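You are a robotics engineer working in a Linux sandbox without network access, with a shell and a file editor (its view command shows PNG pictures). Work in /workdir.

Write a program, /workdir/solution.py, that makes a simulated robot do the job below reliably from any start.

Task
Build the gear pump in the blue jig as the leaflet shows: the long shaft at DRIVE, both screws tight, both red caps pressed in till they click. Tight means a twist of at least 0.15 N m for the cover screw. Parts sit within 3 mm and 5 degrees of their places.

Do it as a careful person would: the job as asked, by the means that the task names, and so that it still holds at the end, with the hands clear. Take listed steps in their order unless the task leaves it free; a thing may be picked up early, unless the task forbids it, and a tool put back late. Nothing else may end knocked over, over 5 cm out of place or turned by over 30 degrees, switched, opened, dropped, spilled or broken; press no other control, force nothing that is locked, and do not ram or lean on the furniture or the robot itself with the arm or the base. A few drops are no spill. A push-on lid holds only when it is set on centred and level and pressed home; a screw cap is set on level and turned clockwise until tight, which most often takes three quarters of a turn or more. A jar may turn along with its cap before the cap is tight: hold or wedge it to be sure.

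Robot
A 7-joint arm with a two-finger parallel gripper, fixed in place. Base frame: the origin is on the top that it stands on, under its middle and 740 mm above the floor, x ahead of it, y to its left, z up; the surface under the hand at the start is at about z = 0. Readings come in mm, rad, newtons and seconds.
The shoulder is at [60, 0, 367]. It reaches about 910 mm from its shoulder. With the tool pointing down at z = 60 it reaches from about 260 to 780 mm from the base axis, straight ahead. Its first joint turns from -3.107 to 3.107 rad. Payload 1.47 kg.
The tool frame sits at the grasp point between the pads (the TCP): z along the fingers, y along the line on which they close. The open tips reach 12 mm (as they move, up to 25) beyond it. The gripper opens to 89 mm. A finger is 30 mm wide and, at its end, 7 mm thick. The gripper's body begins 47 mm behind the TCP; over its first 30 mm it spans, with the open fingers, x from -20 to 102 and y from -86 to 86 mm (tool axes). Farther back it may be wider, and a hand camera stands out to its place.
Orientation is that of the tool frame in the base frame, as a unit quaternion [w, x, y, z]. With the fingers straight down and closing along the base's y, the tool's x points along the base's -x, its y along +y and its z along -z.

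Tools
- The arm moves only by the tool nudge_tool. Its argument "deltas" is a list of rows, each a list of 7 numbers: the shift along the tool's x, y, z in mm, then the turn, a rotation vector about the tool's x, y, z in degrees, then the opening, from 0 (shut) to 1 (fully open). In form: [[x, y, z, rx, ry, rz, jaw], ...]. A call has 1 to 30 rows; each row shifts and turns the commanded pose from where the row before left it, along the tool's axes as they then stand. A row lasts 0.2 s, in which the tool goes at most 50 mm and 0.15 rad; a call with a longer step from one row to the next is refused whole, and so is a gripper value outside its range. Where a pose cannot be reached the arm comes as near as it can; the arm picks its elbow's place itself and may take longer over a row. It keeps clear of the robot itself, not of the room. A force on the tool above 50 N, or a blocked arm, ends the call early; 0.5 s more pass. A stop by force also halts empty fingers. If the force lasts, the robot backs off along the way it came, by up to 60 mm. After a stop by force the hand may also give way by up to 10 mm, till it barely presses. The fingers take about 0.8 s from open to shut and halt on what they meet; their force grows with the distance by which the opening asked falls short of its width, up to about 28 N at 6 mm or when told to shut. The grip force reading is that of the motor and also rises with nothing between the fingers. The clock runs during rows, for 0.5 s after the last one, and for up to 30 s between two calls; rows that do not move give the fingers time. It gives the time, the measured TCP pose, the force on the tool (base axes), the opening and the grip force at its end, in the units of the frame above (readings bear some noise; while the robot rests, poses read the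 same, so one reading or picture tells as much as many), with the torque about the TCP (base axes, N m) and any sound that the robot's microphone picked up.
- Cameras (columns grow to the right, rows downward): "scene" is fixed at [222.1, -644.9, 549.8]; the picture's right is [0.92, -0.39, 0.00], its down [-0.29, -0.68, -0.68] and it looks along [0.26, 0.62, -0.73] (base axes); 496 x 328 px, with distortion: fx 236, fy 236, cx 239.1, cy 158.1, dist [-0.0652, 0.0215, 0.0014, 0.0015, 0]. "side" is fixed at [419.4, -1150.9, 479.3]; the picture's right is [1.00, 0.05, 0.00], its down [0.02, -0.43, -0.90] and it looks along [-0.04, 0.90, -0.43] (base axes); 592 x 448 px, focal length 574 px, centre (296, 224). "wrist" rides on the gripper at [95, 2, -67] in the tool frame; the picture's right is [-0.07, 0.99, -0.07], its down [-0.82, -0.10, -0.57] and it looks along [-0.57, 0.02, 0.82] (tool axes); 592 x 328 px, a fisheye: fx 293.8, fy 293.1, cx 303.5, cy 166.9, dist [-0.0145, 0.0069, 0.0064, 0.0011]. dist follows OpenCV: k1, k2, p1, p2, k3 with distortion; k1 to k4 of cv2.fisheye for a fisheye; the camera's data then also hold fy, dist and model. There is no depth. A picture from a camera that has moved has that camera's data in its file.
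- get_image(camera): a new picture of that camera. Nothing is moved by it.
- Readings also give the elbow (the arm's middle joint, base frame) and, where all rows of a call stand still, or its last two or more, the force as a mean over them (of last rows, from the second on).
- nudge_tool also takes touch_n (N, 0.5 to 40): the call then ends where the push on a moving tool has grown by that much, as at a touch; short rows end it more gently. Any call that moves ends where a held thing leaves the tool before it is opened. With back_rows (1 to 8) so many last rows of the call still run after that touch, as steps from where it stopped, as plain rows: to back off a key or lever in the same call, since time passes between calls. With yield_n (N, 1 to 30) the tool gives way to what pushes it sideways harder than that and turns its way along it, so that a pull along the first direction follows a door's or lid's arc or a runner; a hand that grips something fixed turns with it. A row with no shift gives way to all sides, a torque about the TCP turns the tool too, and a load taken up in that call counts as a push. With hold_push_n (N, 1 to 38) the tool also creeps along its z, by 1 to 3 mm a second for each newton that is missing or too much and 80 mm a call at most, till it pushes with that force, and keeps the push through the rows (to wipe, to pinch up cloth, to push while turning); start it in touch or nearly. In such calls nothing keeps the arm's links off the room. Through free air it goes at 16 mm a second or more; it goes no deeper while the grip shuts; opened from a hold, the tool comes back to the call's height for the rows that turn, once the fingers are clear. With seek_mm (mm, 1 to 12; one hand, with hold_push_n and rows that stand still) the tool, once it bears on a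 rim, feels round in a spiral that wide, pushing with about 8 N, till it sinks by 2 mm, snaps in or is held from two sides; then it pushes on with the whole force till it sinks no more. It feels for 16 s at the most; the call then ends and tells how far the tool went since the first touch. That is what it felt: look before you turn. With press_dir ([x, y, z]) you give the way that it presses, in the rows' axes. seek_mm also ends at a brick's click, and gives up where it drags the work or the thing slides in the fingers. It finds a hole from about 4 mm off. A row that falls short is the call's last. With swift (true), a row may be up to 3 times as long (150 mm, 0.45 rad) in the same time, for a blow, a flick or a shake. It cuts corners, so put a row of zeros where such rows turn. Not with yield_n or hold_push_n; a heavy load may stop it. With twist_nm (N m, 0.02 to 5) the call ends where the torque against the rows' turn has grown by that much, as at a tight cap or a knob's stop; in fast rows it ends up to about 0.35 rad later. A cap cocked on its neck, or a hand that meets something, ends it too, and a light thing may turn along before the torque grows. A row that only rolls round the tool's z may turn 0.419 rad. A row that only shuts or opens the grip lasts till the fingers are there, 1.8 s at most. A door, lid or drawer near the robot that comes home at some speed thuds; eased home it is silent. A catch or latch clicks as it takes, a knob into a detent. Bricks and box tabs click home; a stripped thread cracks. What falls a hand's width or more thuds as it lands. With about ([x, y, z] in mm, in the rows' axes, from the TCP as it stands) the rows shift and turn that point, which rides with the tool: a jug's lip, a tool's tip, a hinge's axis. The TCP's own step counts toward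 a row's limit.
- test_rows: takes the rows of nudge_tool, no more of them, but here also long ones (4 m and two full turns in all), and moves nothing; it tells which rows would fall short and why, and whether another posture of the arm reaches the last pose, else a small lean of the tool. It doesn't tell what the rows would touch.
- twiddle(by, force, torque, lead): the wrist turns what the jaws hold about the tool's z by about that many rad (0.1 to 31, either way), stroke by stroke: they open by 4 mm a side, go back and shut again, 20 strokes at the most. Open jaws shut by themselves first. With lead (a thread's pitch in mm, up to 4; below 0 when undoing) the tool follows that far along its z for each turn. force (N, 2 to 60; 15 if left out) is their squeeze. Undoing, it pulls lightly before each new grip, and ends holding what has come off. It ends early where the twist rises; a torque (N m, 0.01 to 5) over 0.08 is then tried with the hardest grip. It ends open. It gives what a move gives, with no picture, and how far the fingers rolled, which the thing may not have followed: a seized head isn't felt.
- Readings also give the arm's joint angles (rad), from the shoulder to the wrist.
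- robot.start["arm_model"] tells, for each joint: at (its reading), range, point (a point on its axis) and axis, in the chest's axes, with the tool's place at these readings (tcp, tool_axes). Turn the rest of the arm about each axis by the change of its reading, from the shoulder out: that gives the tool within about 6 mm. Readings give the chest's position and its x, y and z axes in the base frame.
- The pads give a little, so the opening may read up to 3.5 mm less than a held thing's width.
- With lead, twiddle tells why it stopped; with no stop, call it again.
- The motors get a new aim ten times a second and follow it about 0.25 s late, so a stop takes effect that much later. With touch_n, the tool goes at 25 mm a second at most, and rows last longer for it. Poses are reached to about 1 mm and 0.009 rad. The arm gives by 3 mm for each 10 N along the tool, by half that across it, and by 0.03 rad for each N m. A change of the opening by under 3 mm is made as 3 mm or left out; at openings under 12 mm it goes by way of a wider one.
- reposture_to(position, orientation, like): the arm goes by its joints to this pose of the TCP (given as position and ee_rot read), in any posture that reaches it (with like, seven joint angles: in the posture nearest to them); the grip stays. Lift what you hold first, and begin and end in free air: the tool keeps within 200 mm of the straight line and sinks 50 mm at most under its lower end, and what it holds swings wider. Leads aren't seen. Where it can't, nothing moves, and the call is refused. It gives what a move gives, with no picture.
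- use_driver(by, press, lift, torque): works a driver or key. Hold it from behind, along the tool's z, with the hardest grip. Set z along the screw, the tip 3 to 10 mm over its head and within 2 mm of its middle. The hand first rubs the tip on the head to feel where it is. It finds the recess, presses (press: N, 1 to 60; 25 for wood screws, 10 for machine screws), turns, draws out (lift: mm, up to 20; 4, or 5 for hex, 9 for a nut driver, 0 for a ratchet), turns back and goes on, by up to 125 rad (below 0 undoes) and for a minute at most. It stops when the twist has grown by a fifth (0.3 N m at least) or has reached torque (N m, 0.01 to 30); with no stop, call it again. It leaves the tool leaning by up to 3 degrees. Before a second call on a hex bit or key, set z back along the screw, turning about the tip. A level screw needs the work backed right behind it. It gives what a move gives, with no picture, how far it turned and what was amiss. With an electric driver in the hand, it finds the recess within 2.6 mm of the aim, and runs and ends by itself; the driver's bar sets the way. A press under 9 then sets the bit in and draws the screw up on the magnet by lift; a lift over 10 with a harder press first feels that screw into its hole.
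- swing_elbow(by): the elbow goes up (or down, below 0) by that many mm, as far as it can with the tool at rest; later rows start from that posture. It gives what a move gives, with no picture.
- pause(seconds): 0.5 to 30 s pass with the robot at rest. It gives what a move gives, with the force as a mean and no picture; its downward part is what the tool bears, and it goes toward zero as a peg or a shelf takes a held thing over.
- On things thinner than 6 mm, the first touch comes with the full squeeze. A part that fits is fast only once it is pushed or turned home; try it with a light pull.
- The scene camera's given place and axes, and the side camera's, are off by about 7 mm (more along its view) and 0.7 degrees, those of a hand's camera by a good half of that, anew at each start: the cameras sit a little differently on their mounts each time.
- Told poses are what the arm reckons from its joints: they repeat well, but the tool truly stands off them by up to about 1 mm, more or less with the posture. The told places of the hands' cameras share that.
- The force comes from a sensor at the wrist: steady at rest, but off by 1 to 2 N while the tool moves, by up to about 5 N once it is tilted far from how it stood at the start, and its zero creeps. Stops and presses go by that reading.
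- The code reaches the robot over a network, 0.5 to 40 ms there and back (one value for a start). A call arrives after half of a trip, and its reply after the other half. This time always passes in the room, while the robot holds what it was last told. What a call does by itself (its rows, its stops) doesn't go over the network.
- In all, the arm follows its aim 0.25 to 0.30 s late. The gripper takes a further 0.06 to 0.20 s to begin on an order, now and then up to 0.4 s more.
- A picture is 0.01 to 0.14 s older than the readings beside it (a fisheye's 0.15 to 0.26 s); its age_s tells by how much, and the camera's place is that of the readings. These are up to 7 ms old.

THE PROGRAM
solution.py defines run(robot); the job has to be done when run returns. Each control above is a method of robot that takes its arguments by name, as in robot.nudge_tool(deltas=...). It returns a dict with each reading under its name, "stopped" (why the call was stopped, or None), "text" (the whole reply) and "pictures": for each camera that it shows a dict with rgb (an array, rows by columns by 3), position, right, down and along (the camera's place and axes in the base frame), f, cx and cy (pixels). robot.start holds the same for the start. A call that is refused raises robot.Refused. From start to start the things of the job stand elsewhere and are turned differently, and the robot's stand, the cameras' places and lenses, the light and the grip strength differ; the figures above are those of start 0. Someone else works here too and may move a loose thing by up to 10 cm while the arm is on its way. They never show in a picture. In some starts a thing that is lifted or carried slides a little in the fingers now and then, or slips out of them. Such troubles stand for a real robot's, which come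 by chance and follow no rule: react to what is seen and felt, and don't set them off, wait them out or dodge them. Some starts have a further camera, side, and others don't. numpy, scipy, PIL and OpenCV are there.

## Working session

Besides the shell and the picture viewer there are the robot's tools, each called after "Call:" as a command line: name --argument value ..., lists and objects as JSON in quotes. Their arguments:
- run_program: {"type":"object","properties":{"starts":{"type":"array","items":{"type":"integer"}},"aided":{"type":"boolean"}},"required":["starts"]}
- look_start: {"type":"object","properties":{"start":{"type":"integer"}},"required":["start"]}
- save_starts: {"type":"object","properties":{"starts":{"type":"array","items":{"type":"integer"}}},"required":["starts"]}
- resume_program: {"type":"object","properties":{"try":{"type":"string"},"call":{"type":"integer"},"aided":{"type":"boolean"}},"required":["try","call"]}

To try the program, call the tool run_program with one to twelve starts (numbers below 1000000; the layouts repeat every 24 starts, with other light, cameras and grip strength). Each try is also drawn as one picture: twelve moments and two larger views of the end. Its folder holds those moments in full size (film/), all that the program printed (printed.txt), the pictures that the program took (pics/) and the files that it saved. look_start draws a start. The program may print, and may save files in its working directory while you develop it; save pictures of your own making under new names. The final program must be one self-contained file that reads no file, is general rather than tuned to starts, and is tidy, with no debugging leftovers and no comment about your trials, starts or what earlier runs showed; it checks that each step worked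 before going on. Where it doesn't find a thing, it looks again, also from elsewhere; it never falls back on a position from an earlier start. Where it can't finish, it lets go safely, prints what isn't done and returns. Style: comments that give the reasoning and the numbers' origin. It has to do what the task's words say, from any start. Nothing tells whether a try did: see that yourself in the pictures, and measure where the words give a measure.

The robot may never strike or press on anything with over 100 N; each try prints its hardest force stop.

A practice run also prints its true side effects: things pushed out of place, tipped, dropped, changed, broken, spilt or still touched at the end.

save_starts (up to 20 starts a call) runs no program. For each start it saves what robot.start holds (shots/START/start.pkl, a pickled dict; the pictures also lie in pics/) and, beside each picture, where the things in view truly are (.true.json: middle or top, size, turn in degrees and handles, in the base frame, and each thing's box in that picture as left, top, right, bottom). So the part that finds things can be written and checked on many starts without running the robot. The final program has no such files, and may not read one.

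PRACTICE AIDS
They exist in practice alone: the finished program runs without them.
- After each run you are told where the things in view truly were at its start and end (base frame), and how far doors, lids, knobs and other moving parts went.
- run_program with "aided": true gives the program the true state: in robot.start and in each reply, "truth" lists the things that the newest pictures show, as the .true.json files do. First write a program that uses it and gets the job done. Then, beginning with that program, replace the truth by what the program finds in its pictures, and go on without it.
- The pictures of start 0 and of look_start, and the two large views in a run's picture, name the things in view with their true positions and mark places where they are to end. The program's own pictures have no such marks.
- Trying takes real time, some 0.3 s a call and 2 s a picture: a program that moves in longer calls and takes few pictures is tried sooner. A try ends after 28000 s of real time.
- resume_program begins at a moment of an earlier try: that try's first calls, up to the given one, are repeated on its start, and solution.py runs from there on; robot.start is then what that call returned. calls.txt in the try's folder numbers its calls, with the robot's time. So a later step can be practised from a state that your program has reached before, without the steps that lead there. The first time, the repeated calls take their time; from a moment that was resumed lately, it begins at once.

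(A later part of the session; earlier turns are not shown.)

```bash
cd /workdir && ls && wc -l src/*.py && cat src/09_hand.py
```

```text
__pycache__
ba0.py
base0.py
bg
build.py
dev
ds.py
ed.py
ev
exp0.py
fitc.py
kin0.py
lg
main.py
mont.py
mount0.npy
par
pics
rl.py
runs
shots
solution.py
src
start0
t1.py
t10.py
t11.py
t12.py
t13.py
t14.py
t15.py
t16.py
t17.py
t18.py
t19.py
t2.py
t20.py
t21.py
t22.py
t23.py
t24.py
t25.py
t26.py
t27.py
t3.py
t4.py
t5.py
t6.py
t7.py
t8.py
t9.py
tools.py
tr.py
tv
v
   152 src/01_geometry.py
   191 src/02_parts.py
   358 src/03_robot.py
   257 src/04_camera.py
   165 src/05_search.py
   139 src/06_bench.py
   235 src/07_looking.py
   302 src/08_grips.py
   408 src/09_hand.py
   225 src/10_job.py
  2432 total
# ---------------------------------------------------------------------------------------------
# Handling one part
# ---------------------------------------------------------------------------------------------

class InHand:
    """A part between the pads. Values: its slide along the tool's x, y and z, its swing about the
    line on which the jaws close, and how far it has sunk under its weight."""

    def __init__(self, kind, tool, grip, width):
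        self.kind = kind
        self.pivot = tool @ shift(0, 0, tip_reach(width) - 7)
        self.part = inverse(self.pivot) @ tool @ inverse(grip)

    def poses(self, values, view):
        return raised(self.pivot, -values[4]) @ shift(*values[:3]) @ spin("y", values[3]) @ self.part, view.pose

    def edges(self, pose, view):
        return self.kind.edges(point(inverse(pose), *view.eye), held=True)


def pecks(kind):
    """Where else to try when a part does not go in: along the pads, across them, and a turn.

    Chamfers take up about 1 mm. Only along the pads can a part have slid far.
    """
    def along(*distances):
        return [(side * x, 0, 0) for x in distances for side in (1, -1)]

    near = [(x, y, 0) for x, y, _ in circle(0, 0, 0, 1.2, 6)[[0, 3, 1, 4, 2, 5]]]
    far = [(x, y, 0) for x, y, _ in circle(0, 0, 0, 2.4, 8)[[0, 4, 2, 6, 1, 5, 3, 7]]]
    if kind is IDLER_GEAR:
        return [(0, 0, Gear.period / 2)] + near + [(0, 0, Gear.period / 4), (0, 0, -Gear.period / 4)] + along(2.4)
    return near + [(0, 0, 1.8), (0, 0, -1.8)] * isinstance(kind, Slab) + far + along(3.8)


class Hand:
    """Takes a part, and puts it into a hole or down again."""

    def __init__(self, arm, eye):
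        self.arm, self.eye = arm, eye
        self.part, self.move = None, None
        self.driver = None      # while the key is held by its handle

    def hover(self, tool, opening, least):
        """Goes to above the tool's pose, to where nothing is near but at least by so much."""
        arm, room = self.arm, self.eye.bench.room(self.part)
        above = raised(tool, max(least, Arm.MARGIN - arm.headroom(room, tool, opening)))
        arm.travel(room, above, 0 if self.part else opening)
        return above

    def take(self, part, move):
        arm, bench = self.arm, self.eye.bench
        tool = move.pose @ move.grip
        way_out = self.way_out(np.vstack([place(tool, finger_points(move.opening)), place(move.pose, part.kind.skin)]))
        arm.settle(inverse(way_out) @ self.hover(way_out @ tool, move.opening, 25))
        depth = part.seen.floor - move.pose[2, 3]       # in its hole, if it stands in one
        if depth < 0:
            self.check_still_there(part)
        # Where the tips must all but touch the bench top, they feel for it first.
        gap = place(tool, finger_points(move.opening))[:, 2].min() - bench.top[2, 3]
        if gap < 2.5:
            touched = arm.feel(raised(tool, -gap - 2.5), step=4)
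            blocked = arm.height > tool[2, 3] - gap + 2
            if not blocked:
                arm.move(raised(arm.pose, gap if touched else gap + 1))
        else:
            blocked = arm.feel(tool, step=5) and arm.height > tool[2, 3] + 1.5
            tool = raised(tool, arm.height - tool[2, 3])
        if blocked:
            raise Setback("the fingers met something on their way down")
        grip = inverse(raised(move.pose, arm.height - tool[2, 3])) @ arm.pose
        arm.jaws(0)
        # The pads give by up to 3.5 mm.
        if not move.width - 3.5 < arm.width < move.width + 1.5:
            width = arm.width
            arm.jaws(move.opening)
            raise Setback(f"the jaws shut to {width:.1f} mm instead of {move.width:.1f}")
        self.part, part.seen = part, None
        self.driver = Driver(arm, grip) if part.kind is KEY and depth > 0 else None
        self.hold(move._replace(grip=grip))
        lifted = raised(arm.pose, max(20, depth + 8))
        arm.move(lifted, way_out @ lifted, step=7)

    def way_out(self, points):
        """The level shift that brings these points well out from under the stand's plate; mostly none."""
        shifts = shift(*(np.arange(0, 100, 5)[:, None] * unit(points.mean(0) * [1, 1, 0])).T)
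        return shifts[np.argmax(HeightMap(-100, STAND).headroom(place(shifts, points), 2 * Arm.MARGIN) > 0)]

    def rake(self, part, start, stop):
        """Shoves the part along the bench with the shut fingers."""
        arm = self.arm
        way_in, way_out = (self.way_out(place(tool, finger_points(0))) for tool in (start, stop))
        arm.settle(inverse(way_in) @ self.hover(way_in @ start, 0, 25))
        arm.feel(raised(start, -3.5), step=4)
        if arm.height > start[2, 3] + 1:
            arm.move(raised(arm.pose, 20), way_in @ raised(arm.pose, 20))
            raise Setback("the fingers met something on their way down")
        arm.move(raised(arm.pose, 1.5))
        arm.feel(raised(stop, arm.height - stop[2, 3]), step=4, force=6)
        arm.move(raised(arm.pose, 20), way_out @ raised(arm.pose, 20), step=10)
        part.seen, part.where = None, part.where + 0.7 * (point(stop) - point(start))

    def hold(self, move):
        self.move = move
        self.arm.load = place(inverse(move.grip), self.part.kind.skin)

    def check_still_there(self, part):
        """A last look from just above the grip. It is a poor angle, so it is not heeded twice in a row."""
        view, seen = self.eye.picture(), part.seen
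        hidden = self.eye.bench.room(part).hides(seen.middle + circle(0, 0, 0, 4, 6), view.eye).any()
        again = Sighting([view.tinted(part.kind.material)], part.kind, seen.spot, seen.tilt)
        gone = again.quality < 0.25 or np.linalg.norm(again.middle - seen.middle) > 3
        part.doubted = gone and not part.doubted and not hidden
        if part.doubted:
            raise Setback("it does not seem to be where it was")

    def check_grip(self, view):
        """Follows the part if it has slid in the fingers.

        One picture tells the part's pose less well than the way it was taken does, so only a
        clearly better fit counts, and a swing only beyond the 2 degrees by which it is misjudged.
        """
        kind, move = self.part.kind, self.move
        views = [view.tinted(kind.material)]
        model = InHand(kind, self.arm.pose, move.grip, move.width)
        wide = (8, 5, 3, 2)
        firm, sunk, swung = (model.poses(fit_edges(views, model, np.zeros(5), spread, reaches)[0], view)[0]
                             for spread, reaches in (([0.1, 0.1, 0.1, 0.02, 0.02], (2,)),
                                                     ([0.1, 0.1, 0.1, 0.02, 2], wide), ([1, 0.1, 1, 0.5, 1], wide)))
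        best = max(0.2, rate(views, model, firm)[0])
        aside = np.linalg.norm((point(swung) - point(firm))[:2]) > 1 + kind.length / 25
        for pose in [sunk] + [swung] * bool(aside):
            if rate(views, model, pose)[0] > best + 0.15:
                best = rate(views, model, pose)[0]
                self.hold(move._replace(grip=inverse(pose) @ self.arm.pose))

    def insert(self):
        """Brings the part over its seat, lowers it in by touch and lets go. Returns its pose in the pump."""
        arm, bench, step = self.arm, self.eye.bench, self.move.step
        seat = inverse(bench.frame_of(step.kind)) @ self.move.goal
        depth = step.mouth - seat[2, 3]
        self.hover(self.move.goal @ self.move.grip, self.move.width, depth + 10)
        view = self.eye.picture()
        self.check_grip(view)
        if not isinstance(step.kind, (Slab, Key)):
            for points in step.kind.obstacles(arm.pose @ inverse(self.move.grip)):
                view.cover(points, 3)
            bench.find_pump([view])
        self.lower(raised(bench.frame_of(step.kind) @ seat, self.move.short), depth - self.move.short, step)
        self.let_go()
        return raised(seat, -step.proud)

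    def lower(self, goal, depth, step):
        """Lowers the part by that depth to the goal. Wherever it hangs, it is tried a little to the side."""
        arm, grip = self.arm, self.move.grip
        floor, pads = (goal @ grip)[2, 3], spin("z", heading_of(goal @ grip))
        above = raised(goal @ grip, depth + 3)
        arm.move(raised(above, max(0, arm.height - above[2, 3])), step=15)
        if not arm.feel(above, step=5):
            arm.settle(above)
        aim, least, tries = goal, np.inf, None
        while True:
            arm.feel(raised(aim @ grip, -1.0 if self.move.short == 0 else 0), step=3, force=min(step.push, 4))
            left = arm.press(step.push, floor + 0.5) - floor
            if left < step.slack:
                return
            if left < least - 3:        # it got past one catch; the search begins anew at the next
                goal, least, tries = aim, left, iter(pecks(step.kind))
            x, y, turn = next(tries, (None,) * 3)
            if x is None:
                arm.move(raised(arm.pose, depth - left + 8), step=7)
                raise Setback(f"it hangs {left:.1f} mm above its seat")
            aim = shift(*point(pads, x, y)) @ goal @ spin("z", turn)
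            arm.move(raised(arm.pose, 2.5), raised(aim @ grip, arm.height - floor + 2.5))

    def lay_down(self):
        """Sets the part on the bench by touch and lets go."""
        arm, move = self.arm, self.move
        self.hover(move.goal @ move.grip, move.width, 15)
        self.check_grip(self.eye.picture())
        tool = move.goal @ self.move.grip
        arm.move(raised(tool, 10), step=15)
        if not arm.feel(raised(tool, -8), step=2, force=2.5):
            raise Setback("the bench top was not felt under the part")
        self.let_go()

    def let_go(self):
        self.part.where = point(self.arm.pose @ inverse(self.move.grip), z=self.part.kind.length / 2)
        self.arm.jaws(self.move.width + RELEASE * (3 if self.part.kind is KEY else 1))     # the key will lean
        self.part = None
        self.arm.move(raised(self.arm.pose, 45), step=12)

    def drive(self, head):
        """Tightens the screw whose head's top is at that point, with the key that is held."""
        pump, move = self.eye.bench.pump, self.move
        first, angle = Planner(self.arm, self.eye.bench.room(self.part)).stroke(head, move.grip, move.width)
        self.hover(shift(*head) @ spin("z", first) @ move.grip, move.width, 20 - self.driver.tip[2])
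        self.driver.aim(head, pump @ spin("z", 180 * (point(inverse(pump), *head)[0] < 0)) @ shift(46, 0, 52), angle)
        self.driver.tighten()

    def stow_key(self):
        """Back into its holder, with the hand as it was when it took the key."""
        move = self.move
        self.hover(move.pose @ move.grip, move.width, 66 - self.driver.tip[2])
        self.driver.aim(point(self.eye.bench.jig, 310, 75, 40), self.eye.bench.jig @ shift(282, 63, 40) @ spin("z", 180), 0)
        self.driver.stow(46)
        self.let_go()


class Driver:
    """Works with the key, which is held by its handle.

    use_driver needs the key in line with the fingers, but the holder is mostly out of an upright
    hand's reach. So the hand swings round the key instead. The key may sink and swing between the
    pads, and its handle hides its tip from the camera, so where the tip is has to be felt.
    """
    LEAD = 1.25         # M8
    SOCKET = 4.7        # its depth, as felt with the key
    PRESS = 4
    TIGHT = 0.3         # N m: twice what the task asks, and half of what pries the jaws open
    CLEAR = 9           # the tip's height over a hole between two tries

    def __init__(self, arm, grip):
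        self.arm, self.grip = arm, grip
        self.tip = np.zeros(3)      # where the key's tip really is, in the frame that the key had when it was taken

    def aim(self, mouth, edge, angle):
        """Begins work on a hole, with the key above it.

        The edge is a frame on the rim of a flat top nearby, its x pointing out; the angle is a stroke's.
        """
        self.mouth, self.edge, self.angle = mouth.copy(), edge, angle
        self.first = self.yaw = heading_of(self.key)
        self.idle = self.arm.force[2]
        self.guess = np.zeros(3)    # how far aside the next try goes
        self.misses = 0
        self.felt = []              # the key's frames while its tip sat in the socket

    @property
    def key(self):
        return self.arm.pose @ inverse(self.grip)

    @property
    def depth(self):
        return self.mouth[2] - point(self.key, *self.tip)[2]

    @property
    def engaged(self):
        return abs(self.depth - self.SOCKET) < 2.2

    @property
    def twist(self):
        """The torque about the screw's axis."""
        return (self.arm.torque + np.cross(point(self.arm.pose) - self.mouth, self.arm.force) / 1000)[2]

    def tool(self, yaw, lift):
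        return raised(shift(*self.mouth), lift) @ spin("z", yaw) @ shift(*-self.tip - self.guess) @ self.grip

    def tighten(self):
        """Strokes, a sixth of a turn at a time, till the screw is tight. It takes about four turns."""
        sixths = 0
        while sixths < 40:
            # The handle starts 16 mm above the pads' end, and 13 mm at the tip is a lean of 7 degrees.
            if self.tip[2] < -8 or abs(self.tip[1]) > 13:
                raise Setback("the key has slid in the fingers and is taken anew")
            self.set_down()
            for count in range(self.angle // 60):
                # Within a sixth of a turn the flats line up and the tip drops in, if it is over the socket.
                stopped = self.turn(60, twist_nm=self.TIGHT / 2)
                if self.engaged:
                    sixths += 1
                    self.learn()
                    if stopped or self.twist > self.TIGHT / 2:
                        if self.pull_tight():
                            return self.lift_off()
                        break
                elif count or not 0.8 < self.depth < self.SOCKET:       # a tip that has just caught gets one more sixth
                    break
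            depth, engaged = self.depth, self.engaged
            self.lift_off()
            if not engaged:
                self.search(depth)
        raise Setback("the screw does not come tight")

    def stow(self, depth):
        """Puts the key into a plain hole of that depth."""
        arm = self.arm
        self.set_down()
        while self.depth < 5:
            reached = self.depth
            self.rise()
            self.search(reached)
            self.set_down()
        # With the handle brought over the hole, the key swings back upright about its tip.
        self.tip[1] = 0
        arm.move(self.tool(self.yaw, -self.depth), step=3)
        arm.feel(self.tool(self.yaw, -depth - 1), step=4, force=4)
        arm.press(8, self.tool(self.yaw, 3 - depth)[2, 3])

    def search(self, depth):
        """The tip got only to that depth. Chooses where to try next; a tip that was not on the rim is felt anew."""
        self.felt.clear()
        self.misses += 1
        if self.misses > 16:
            raise Setback("the key does not find its hole")
        if self.misses % 8 == 1 or not -1.2 < depth < self.SOCKET:
            self.guess, self.guesses = np.zeros(3), itertools.cycle(pecks(KEY)[self.misses // 8 * 6:])
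            self.feel_tip()
        else:
            along, across, _ = next(self.guesses)
            self.guess = np.array([across, along, 0])

    def feel_tip(self):
        """Touches the flat top with the tip, and then its flank. That tells how far the key has sunk and swung."""
        def tool(out, up):
            return shift(*point(self.edge, out, 0, up) - self.mouth) @ self.tool(self.yaw, 0)

        def tip():
            return point(inverse(self.edge) @ self.key, *self.tip)

        arm, middle = self.arm, self.first - self.angle / 2
        self.swing(middle + wrap(heading_of(self.edge) + 90 - middle, 180))
        high = tip()[2]
        arm.move(tool(-12, high), step=15)
        if not arm.feel(tool(-12, -5), step=3):
            raise Setback("the key's tip was not felt")
        self.tip[2] -= tip()[2]
        arm.move(tool(-12, 8), tool(18, 8), step=15)
        arm.feel(tool(18, -3.5), step=3)
        # A sideways 3 N would swing the key, so the force is read at rest, where it is steady to 0.3 N.
        forces = []
        for out in np.arange(17, -12, -2):
            arm.run(arm.line(arm.pose, tool(out, -3.5), 4) + 3 * [arm.row()])
            forces.append(arm.force @ self.edge[:3, 0])
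            if forces[-1] > np.median(forces[:3]) + 0.9:
                self.tip[1] += (KEY.sections[0, 2] - tip()[0]) * (self.edge[:3, 0] @ self.key[:3, 1])
                break
        arm.move(tool(8, -3.5), tool(8, high), step=8)

    def swing(self, yaw):
        """Swings round above the hole."""
        arm = self.arm
        poses = self.tool(np.linspace(self.yaw, yaw, int(abs(yaw - self.yaw) / 8) + 2), max(self.CLEAR, -self.depth))
        if arm.run(arm.line(arm.pose, poses[0], 10) + arm.rows_through(poses) + [arm.row()]):
            raise Setback(f"the hand was stopped with the key ({arm.stopped})")
        self.yaw = yaw

    def set_down(self):
        """Goes back to the stroke's start, and lowers the tip till it bears."""
        arm, above = self.arm, self.tool(self.first, self.CLEAR)
        self.swing(self.first)
        if self.depth > -self.CLEAR - 2 or not arm.feel(above, step=5):
            arm.settle(above)
            self.idle = arm.force[2]
            arm.feel(self.tool(self.yaw, -2 * self.SOCKET))

    def turn(self, angle, **options):
        """Turns clockwise. On the way it gives in to side forces and makes up the push along the screw."""
        arm = self.arm
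        count = int(np.ceil(abs(angle) / 6))
        share = np.linspace(0, 1, count + 1)
        # The hand's tilt under load about doubles the sideways give at the key's tip.
        relief = arm.give((arm.force - [0, 0, self.PRESS]) * [1.5, 1.5, 1])[0]
        offsets = np.minimum(1, share * count / 2)[:, None] * relief if count > 1 else share[:, None] * relief
        poses = shift(*offsets.T) @ self.tool(self.yaw - share * angle, -share * angle / 360 * self.LEAD)
        stopped = arm.run(arm.rows_through(poses) + [arm.row()], **options)
        turned = wrap(self.yaw - heading_of(self.key))
        self.yaw -= turned
        if self.engaged:
            self.mouth[2] -= turned / 360 * self.LEAD
        return stopped

    def learn(self):
        """The tip stays in the socket as the hand swings round, which tells where each of them is."""
        self.tip, self.guess, self.misses = self.tip + self.guess, np.zeros(3), 0
        self.felt.append(self.key)
        rows = [np.c_[key[:2, :2], -np.eye(2), -key[:2, 3]] for key in self.felt]
        rows = np.vstack(rows + [0.3 * np.c_[np.eye(4), np.r_[self.tip[:2], self.mouth[:2]]]])      # in doubt both stay
        tip, mouth = np.linalg.lstsq(rows[:, :4], rows[:, 4], rcond=None)[0].reshape(2, 2)
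        self.edge = shift(*mouth - self.mouth[:2], 0) @ self.edge
        self.tip[:2], self.mouth[:2] = tip, mouth

    def pull_tight(self):
        """Steps of about 0.08 N m till the twist is enough. A stop by twist would slacken it unread."""
        for _ in range(7):
            if self.twist > self.TIGHT:
                break
            self.turn(6)
        return self.twist > self.TIGHT

    def lift_off(self):
        """Takes the twist off the key and draws it out.

        A key that still binds would lift the pump, so the first pull is no longer than the arm gives.
        """
        arm = self.arm
        for _ in range(20):
            if self.twist < self.TIGHT / 5:
                arm.move(raised(arm.pose, 7), step=4)
                if arm.force[2] > self.idle - 4:
                    break
            self.turn(-2)
        self.rise()

    def rise(self):
        self.arm.move(raised(self.arm.pose, max(4, self.depth + self.CLEAR)), step=6)
```

```bash
cd /workdir && cat src/10_job.py dev/log.py dev/x3.py build.py; cat ev lg tv
```

```text
# ---------------------------------------------------------------------------------------------
# The job
# ---------------------------------------------------------------------------------------------
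# In the pump's frame, which is the end plate's (for the key, in the jig's):
#   seat    where the part's frame ends up      mouth   the height at which its underside can first catch
#   proud   how far above the seat it stands when it has merely dropped in
#   push    the most force while it is held     slack   how far short of its depth it may be let go
#   spot    where the fingertips press it home  tamp    and with what force
Step = namedtuple("Step", "kind seat mouth proud push slack spot tamp")

BODY_STEPS = (
    [Step(END_PLATE, (0, 0, 0), 10, 0, 8, 3, (0, 0, 18), 8)]
    + [Step(BUSH, (x, 0, 4), 18, 0, 14, 2.5, (x, 0, 18), 42) for x in (DRIVE_X, -DRIVE_X)]
    + [Step(DOWEL, (x, y, 4), 18, 0, 20, 9, (x, y, 46), 44) for x, y in Slab.DOWEL_HOLES]
    + [Step(HOUSING, (0, 0, 18), 46, 0, 12, 3, (0, 19, 36), 12),
       Step(DRIVE_GEAR, (DRIVE_X, 0, 6), 36, 0, 8, 3, (DRIVE_X, 0, 73.6), 10),
       Step(IDLER_GEAR, (-DRIVE_X, 0, 6), 36, 0, 3.5, 3, (-DRIVE_X, 0, 47.6), 10),
       Step(COVER, (0, 0, 36), 73.6, 0, 14, 3, (-DRIVE_X, 0, 36 + BOSS_TOP), 15)])
SCREW_STEPS = [Step(SCREW, (x, y, 12), 52, 5, 3, 8, (x, y, 60), 0) for x, y in Slab.SCREW_HOLES]
# The port on the leaflet's side comes first: the hand has to reach it across the other one.
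CAP_STEPS = [Step(CAP, (x, y, 44), 52, 1.3, 4, 1.5, (x, y, 64), 42) for x, y in PORTS[::-1]]
STEPS = BODY_STEPS + SCREW_STEPS + CAP_STEPS
KEY_BACK = Step(KEY, (310, 75, -6), 40, 0, 6, 12, None, 0)


class Job:
    def __init__(self, robot):
        self.arm = Arm(robot)
        self.eye = Eye(self.arm)
        self.hand = Hand(self.arm, self.eye)
        self.placed = {}        # the part that has been put in for a step
        self.clicked = set()
        self.done = set()

    @property
    def bench(self):
        return self.eye.bench

    def persist(self, action, what, attempts=3):
        """Each new attempt comes at the work from another side."""
        for _, self.arm.favour in zip(range(attempts), itertools.cycle((0, 0, 50, -50, 100, -100))):
            try:
                return action()
            except Setback as trouble:
                print(f"{what}: {trouble}")
        raise CannotFinish(f"{what}: no success in {attempts} attempts")

    def build(self):
        self.persist(self.eye.set_up, "finding the jig and the parts")
        for step in STEPS:
            self.persist(lambda: self.fit(step), step.kind.name, 10)
            if step is SCREW_STEPS[-1]:
                self.persist(self.tighten_screws, "tightening the screws", 14)
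                self.persist(self.put_key_back, KEY.name, 6)

    def fit(self, step):
        self.clear_hand()
        for _ in range(6):
            if step in self.placed:
                return self.secure(step)
            self.advance(self.eye.find(step.kind), step)
        raise Setback("it was moved again and again without coming to lie well")

    def advance(self, part, step):
        """One move that brings the part into its seat, or to where it is easier to take."""
        move = self.choose_move(part, step)
        if not move:
            return self.hand.rake(part, *Planner(self.arm, self.bench.room(part)).rake(part.seen))
        self.hand.take(part, move)
        if not move.step:
            return self.hand.lay_down()
        seat = self.hand.insert()
        if move.step is step and step is not KEY_BACK:
            part.seat, self.placed[step] = seat, part

    def clear_hand(self):
        """After a setback: puts down what is still held, or notes where it was lost."""
        part, move = self.hand.part, self.hand.move
        if part and not len(self.arm.load):
            part.where, self.hand.part = np.r_[self.arm.pose[:2, 3], self.bench.jig[2, 3]], None
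        elif part and self.hand.driver:
            self.hand.stow_key()
        elif part:
            goals = self.resting_goals(part.kind, move.pose)
            placing = Planner(self.arm, self.bench.room()).placing(move.grip, move.width, goals)
            if not placing:
                raise Setback("there is nowhere to put the part down")
            self.hand.move = move._replace(goal=placing[0])
            self.hand.lay_down()

    def choose_move(self, part, step):
        """Straight into the pump if any grip allows it; else stood up, or laid where there is more room."""
        kind, pose = part.kind, part.seen.pose
        choices = [self.seat_goals(step)]
        planner = Planner(self.arm, self.bench.room(part))
        if tilt_of(pose) > 20 and step is CAP_STEPS[0]:
            # Level fingers may not get past the drive shaft. Stood in the other port, the cap can be taken from above.
            choices.append(self.seat_goals(CAP_STEPS[1]))
        if tilt_of(pose) > 20 and kind not in (SCREW, KEY):
            # The squat bush settles onto its end from up to 52 degrees.
            tilts = (15, -15, 32, -32) if kind is BUSH else (0,)
            choices += [self.resting_goals(kind, spin("y", tilt)) for tilt in tilts]
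        if tilt_of(pose) > 160:
            choices += [self.resting_goals(kind, spin("y", tilt)) for tilt in (120, -120)]
        choices.append(self.resting_goals(kind, pose))
        return next(filter(None, (planner.move(part.seen, goals) for goals in choices)), None)

    def seat_goals(self, step):
        kind = step.kind
        yaws = np.arange(0, 360, kind.period if isinstance(kind, Slab) or kind is IDLER_GEAR else 10.0)
        if kind is IDLER_GEAR:
            # A tooth of one gear faces a gap of the other, and they turn opposite ways.
            drive = next(part for part in self.bench.parts if part.kind is DRIVE_GEAR)
            yaws = yaws + Gear.period / 2 - heading_of(drive.seat)
        costs = np.zeros(len(yaws))
        if kind is KEY:
            # Its handle goes back along the holder, as it was.
            costs = np.where(np.abs(wrap(yaws - 90, 180)) < 25, np.abs(wrap(yaws - 90, 180)) / 10, 10)
        poses = self.bench.frame_of(kind) @ raised(shift(*step.seat), step.proud) @ spin("z", yaws)
        # It has to be in far enough to stand by itself.
        short = {BUSH: 8.6, DOWEL: 4, IDLER_GEAR: 3, SCREW: 20, CAP: 2.5, KEY: 10}.get(kind, 0)
        return Goals(poses, costs, short, step)

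    def resting_goals(self, kind, pose):
        """Poses at free places on the bench, tilted like this one."""
        room, shoulder = self.bench.room(), self.arm.chain.shoulder
        rest = rigid((0, 0, 0), pose[:3, :3]) @ shift(0, 0, -kind.length / 2)
        rest = raised(rest, -place(rest, kind.skin)[:, 2].min())
        spots = list(Planner(self.arm, room).free_spots(self.bench.top))
        poses = np.concatenate([shift(*spot) @ spin("z", np.arange(0, 360, 15)) @ rest for spot in spots])
        # A lying part is handiest with its top pointing away from the shoulder, the cover turned as in the pump.
        inward = (poses[:, :2, 2] * unit((shoulder - point(poses))[:, :2])).sum(1)
        askew = np.abs(wrap(heading_of(poses) - heading_of(self.bench.pump))) * (kind is COVER)
        costs = np.repeat(np.arange(len(spots)), 24) / 2 + 2 * inward + np.maximum(0, askew - 90) / 30
        clear = room.headroom(place(poses, kind.skin), 12) > -1
        return Goals(poses[clear], costs[clear], 0.5, None)

    def secure(self, step):
        """Presses the part home and makes sure that it is there. A screw only has to stand in its hole."""
        part = self.placed[step]
        proud = self.tamp(step)
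        there = -2.5 < proud < step.mouth - step.seat[2] - 1
        if not self.eye.inspect(part) or not there:
            part.seat, part.where = None, point(self.bench.pump, *step.spot)
            del self.placed[step]
            raise Setback(f"it is not in its seat (felt {proud:+.1f} mm off its height)")
        if proud > 1.8 + step.proud * (step.kind is SCREW):
            raise Setback(f"it stands {proud:.1f} mm proud")
        if step.kind is CAP and step not in self.clicked and proud > 0.5:
            raise Setback("it has not clicked")
        if step.kind is not SCREW:
            self.done.add(step)

    def tamp(self, step):
        """Presses on the part with the shut fingertips. Returns how far it then stands above its seat."""
        arm, bench = self.arm, self.bench
        tool = Planner(arm, bench.room(self.placed[step])).touch(point(bench.pump, *step.spot))
        above = self.hand.hover(tool, 0, 30 if step.kind is SCREW else 20)
        arm.sounds = ""
        touched = arm.feel(raised(tool, -4), step=3)
        lowest = arm.height
        if touched and step.kind is CAP:
            lowest = arm.press(step.tamp, tool[2, 3] - 2, arm.heard_click)
            if arm.heard_click():
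                self.clicked.add(step)
        elif touched and step.tamp:
            lowest = arm.press(step.tamp, tool[2, 3] + 0.2)
        arm.move(above)
        return lowest - tool[2, 3]

    def tighten_screws(self):
        self.put_key_back()
        steps = [step for step in SCREW_STEPS if step not in self.done]
        heads = [point(self.bench.pump, *step.spot) + [0, 0, self.tamp(step)] for step in steps]
        key = self.bench.key
        # Along its handle the key keeps the lean that it has in its holder; across, the jaws right it.
        hole = self.bench.jig @ shift(*KEY_BACK.seat)
        upright = hole @ spin("z", heading_of(inverse(hole) @ key.seen.pose))
        pivot = (KEY_BACK.mouth - KEY_BACK.seat[2]) / 2
        lean = np.degrees((inverse(upright) @ key.seen.pose)[1, 3] / (Key.HANDLE - pivot))
        key.seen.pose = upright @ shift(0, 0, pivot) @ spin("x", -lean) @ shift(0, 0, -pivot)
        move = Planner(self.arm, self.bench.room(key)).move(key.seen, self.seat_goals(KEY_BACK))
        if not move:
            raise Setback("the hand cannot get at the key")
        self.hand.take(key, move._replace(opening=40))
        for step, head in zip(steps, heads):
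            self.hand.drive(head)
            self.done.add(step)
        self.hand.stow_key()
        # A screw that binds on its way down would feel tight, too.
        for step in steps:
            if self.tamp(step) > 1.5:
                self.done.remove(step)
                raise Setback("a screw's head is not down on the cover")

    def put_key_back(self):
        """Sees to it that the key stands in its holder."""
        self.clear_hand()
        for _ in range(4):
            key = self.eye.find(KEY)
            if key.seen.floor > -np.inf:
                return
            self.advance(key, KEY_BACK)
        raise Setback("the key does not go back into its holder")

    def retire(self):
        """Leaves the hand empty, open and well above the bench."""
        try:
            self.persist(self.clear_hand, "putting the part down", 2)
        except CannotFinish:
            self.arm.feel(raised(self.arm.pose, -self.arm.height), step=5)
            self.hand.let_go()
        self.arm.move(raised(self.arm.pose, max(10, 200 - self.arm.height)))
        self.arm.jaws(60)


def run(robot):
    job = Job(robot)
    try:
        job.build()
        print("The pump is built.")
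    except CannotFinish as trouble:
        left = [step.kind.name for step in STEPS if step not in job.done]
        print(f"Stopped: {trouble}. Not done: {', '.join(left)}.")
    job.retire()
import pickle, time, sys, traceback, builtins
np.set_printoptions(precision=1, suppress=True, linewidth=200)
_L=open('log.txt','w'); _D=[]; _S=dict(n=0,t=0,job=None,truth=None)
def log(*a): builtins.print('%4d %6.1f'%(_S['n'],_S['t']),*a,file=_L,flush=True)
def print(*a): builtins.print('[%d]'%_S['n'],*a); log('PRINT',*a)
def who():
    f=sys._getframe(2); out=[]
    while f:
        n=f.f_code.co_name
        if n not in('run','call','<lambda>','persist','build','wrapped','_run','<module>','do','<listcomp>','<genexpr>') and 'solution' in f.f_code.co_filename: out.append(n)
        f=f.f_back
    return '/'.join(out[::-1])
class Spy:
    def __init__(s,r): s.r=r; s.start=r.start; s.Refused=r.Refused
    def __getattr__(s,name):
        def call(**kw):
            _S['n']+=1; w=who()
            if _S['t']>_S.get('cap',2600): raise RuntimeError('time cap')
            try: o=getattr(s.r,name)(**kw)
            except s.r.Refused as e: log('  ',w,name,'REFUSED',str(e)[:150]); raise
            _S['t']=o.get('time') or _S['t']; job=_S['job']; B=job and job.bench
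            if name=='get_image':
                P=dict(o['pictures']['wrist']); P['png']=cv2.imencode('.png',P.pop('rgb'))[1]
                pickle.dump(dict(n=_S['n'],tag=w,P=P,T=job.arm.pose,w=job.arm.width,truth=o.get('truth'),mount=job.eye.mount,q=job.arm.posture,
                    bench=B and dict(jig=B.jig,pump=B.pump,leaflet=B.leaflet,parts=[(p.kind.name,p.seen and (p.seen.pose,p.seen.spot,p.seen.tilt,p.seen.floor),p.seat) for p in B.parts]),
                    held=job.hand.part and (job.hand.part.kind.name,tuple(job.hand.move)[:-1]+(job.hand.move.step and (STEPS+[KEY_BACK]).index(job.hand.move.step),))),open('pics.pkl','ab')); log('  ',w,'PIC')
            else:
                p=np.array(o['position']); p=point(inverse(B.jig),*p) if B else p
                log('  ',w,p,'F',np.array(o['contact_force']),'T %.2f %.2f %.2f w %.1f'%(*o['wrist_torque'],o['width']),o.get('stopped') or '',*[l for l in o['text'].splitlines() if 'heard' in l])
            return o
        return call
def hook(cls,name,fn):
    old=getattr(cls,name)
    def wrapped(self,*a,**k):
        t=time.process_time(); pre=fn(self,*a,**k); next(pre); r=old(self,*a,**k)
        try: pre.send((r,time.process_time()-t))
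        except StopIteration: pass
        return r
    setattr(cls,name,wrapped)
def JP(p): return point(inverse(_S['job'].bench.jig),*p)
def h(self,robot): _S['job']=self; self.eye=type('E',(),dict(bench=None)); yield
hook(Job,'__init__',h)
def h(self,views,parts,*a):
    r,t=yield
    log('RECOGNISE %d views %.0fs'%(len(views),t),'; '.join('%s %s'%(p.kind.name,'%s T%.0f ev%.1f'%(JP(p.seen.middle),p.seen.tilt,p.seen.evidence) if p.seen else 'LOST') for p in parts))
hook(Bench,'recognise',h)
def h(self,part,step):
    m,t=yield
    if not m: log('MOVE none %.0fs'%t); return
    a,b=m.pose@m.grip,m.goal@m.grip; jy=heading_of(self.bench.jig)
    log('MOVE %s %.0fs seat=%s pick h%.0f l%.0f place h%.0f l%.0f w%.1f open%.1f short%.1f'%(part.kind.name,t,m.step and m.step.seat,wrap(heading_of(a)-jy),lean_of(a),wrap(heading_of(b)-jy),lean_of(b),m.width,m.opening,m.short),'top in tool',point(inverse(m.grip),z=part.kind.length),JP(point(m.goal)))
hook(Job,'choose_move',h)
def h(self,view):
    g=self.move.grip; yield; n=self.move.grip; k=self.part.kind
    log('GRIP',k.name,'tip moved',point(inverse(n))-point(inverse(g)),'rot',untwist(inverse(n)@g)[3:],'q %.2f'%rate([view.tinted(k.material)],InHand(k,self.arm.pose,n,10),self.arm.pose@inverse(n))[0])
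hook(Hand,'check_grip',h)
def h(self,views):
    sl=self.top_slab(); s=Sighting(views,sl.kind,self.pump@sl.seat,reaches=(6,3,1.5)); r,t=yield
    log('PUMP',r,untwist(inverse(self.jig)@s.fitted@inverse(sl.seat))[[0,1,2,5]],'slid',untwist(inverse(self.jig)@s.pose@inverse(sl.seat))[:2],'q %.2f'%s.quality)
hook(Bench,'find_pump',h)
def h(self,step): r,t=yield; log('TAMP',step.kind.name,'%.1f'%r)
hook(Job,'tamp',h)
def h(self,goal,depth,step): n=_S['n']; yield; log('LOWERED',step.kind.name,'calls',_S['n']-n,'off',untwist(inverse(goal@self.move.grip)@self.arm.pose))
hook(Hand,'lower',h)
def h(self,angle,**k): r,t=yield; log('TURN',angle,'yaw %.0f depth %.1f twist %.2f'%(self.yaw-self.first,self.depth,self.twist),'F',self.arm.force,'tip',(self.tip+self.guess)[:2],'head',JP(self.mouth),r[:30])
hook(Driver,'turn',h)
def h(self): yield; log('FELT',self.tip)
hook(Driver,'feel_tip',h)
def h(self,d): yield; log('STOWED depth %.1f'%self.depth,self.arm.force)
hook(Driver,'stow',h)
_run=run
def run(robot):
    pickle.dump({k:v for k,v in robot.start.items()},open('start.pkl','wb'))
    try: _run(Spy(robot))
    except Exception: print(''.join(l for l in traceback.format_exc().splitlines(True) if '^^' not in l and '~~' not in l)[-700:])
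class RS(Spy):
    def __init__(s,r): s.r=r; s.start=pickle.load(open('/workdir/runs/022_start0/start.pkl','rb')); s.Refused=r.Refused
def run(robot):
    job=Job(RS(robot)); a=job.arm; a.take(robot.start); a.opening=a.width
    d=pickle.load(open('/workdir/v/b0.pkl','rb')); b=d['bench']; B=job.eye.bench=Bench(b['jig'],b['leaflet']); B.racks=b['racks']; job.eye.mount=d['mount']
    for step in STEPS[:10]:
        p=next(p for p in B.parts if p.kind is step.kind and p.seat is None); p.seat=shift(*step.seat); job.placed[step]=p
    B.key.where=point(B.racks,310,75,52); job.done.add(SCREW_STEPS[1])
    old=Driver.pull_tight
    def more(self):
        for lim in (.08,.12,.16,.2,.25,.3,.4,.5,.6,.8,1.,1.3):
            t0=self.twist
            st=a.run(a.rows_through(self.tool(self.yaw-np.arange(21)*1.5,0)),twist_nm=lim); self.yaw-=wrap(self.yaw-heading_of(self.key)); t1=self.twist
            a.run([a.row()]*4)
            print('lim %.2f from %.2f yaw %.1f twist %.2f then %.2f depth %.1f w %.1f'%(lim,t0,self.yaw-self.first,t1,self.twist,self.depth,a.width),a.force,st[:20],a.sounds)
            if 'crack' in a.sounds or self.yaw-self.first<-290: break
        o=robot.get_image(camera='wrist'); print([t for t in o['truth'] if 'screw' in t['name'] or 'cover' in t['name']]); print(o['text'][-300:]); return True
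    Driver.pull_tight=more
    a.move(raised(a.pose,100))
    try: job.eye.inspect(B.parts[2]); job.tighten_screws()
    except Exception: print(traceback.format_exc()[-900:])
import glob,sys
src=''.join(open(f).read() for f in sorted(glob.glob('/workdir/src/[0-9]*.py'))).rstrip()+'\n'
open('/workdir/main.py','w').write(src)
if len(sys.argv)>1:
    open('/workdir/solution.py','w').write(src+(''.join('\n\n'+open(f).read() for f in sys.argv[1:] if f!='final')))
#!/bin/bash
# events of a run: ev RUN [from to]
awk -v a=${2:-0} -v b=${3:-99999} '$1>=a&&$1<=b&&$3~/^[A-Z]/' runs/$1/log.txt | sed -E 's/  +/ /g; s/\[ /[/g; s/ \]/]/g; s/ top in tool//' | cut -c1-${W:-150}
#!/bin/bash
awk -v a=$2 -v b=$3 '$1>=a&&$1<=b' runs/$1/log.txt | grep -v "picture \[" | sed -E 's/  +/ /g; s/\[ /[/g; s/ \]/]/g; s/\/move//; s/\/visit//;s/insert\/lower/L/' | cut -c1-${W:-150}
#!/bin/bash
W=170 ./ev $1 $2 $3 | grep -v RECOG | sed -E 's/^ //; s/^([0-9]+) [0-9.]+ /\1 /; s/TURN //; s/depth/d/; s/twist/t/; s/ F \[[^]]*\]//; s/stopped in row.*/STOP/; s/^[0-9]+ 60 yaw//; s/ head \[([^ ]+ [^ ]+) [^]]*\]/ h\1/; s/ t -?0.0[0-2]//' | tr '\n' '|' | sed -E 's/\|([0-9]+ [A-Z])/\n\1/g'; echo
```

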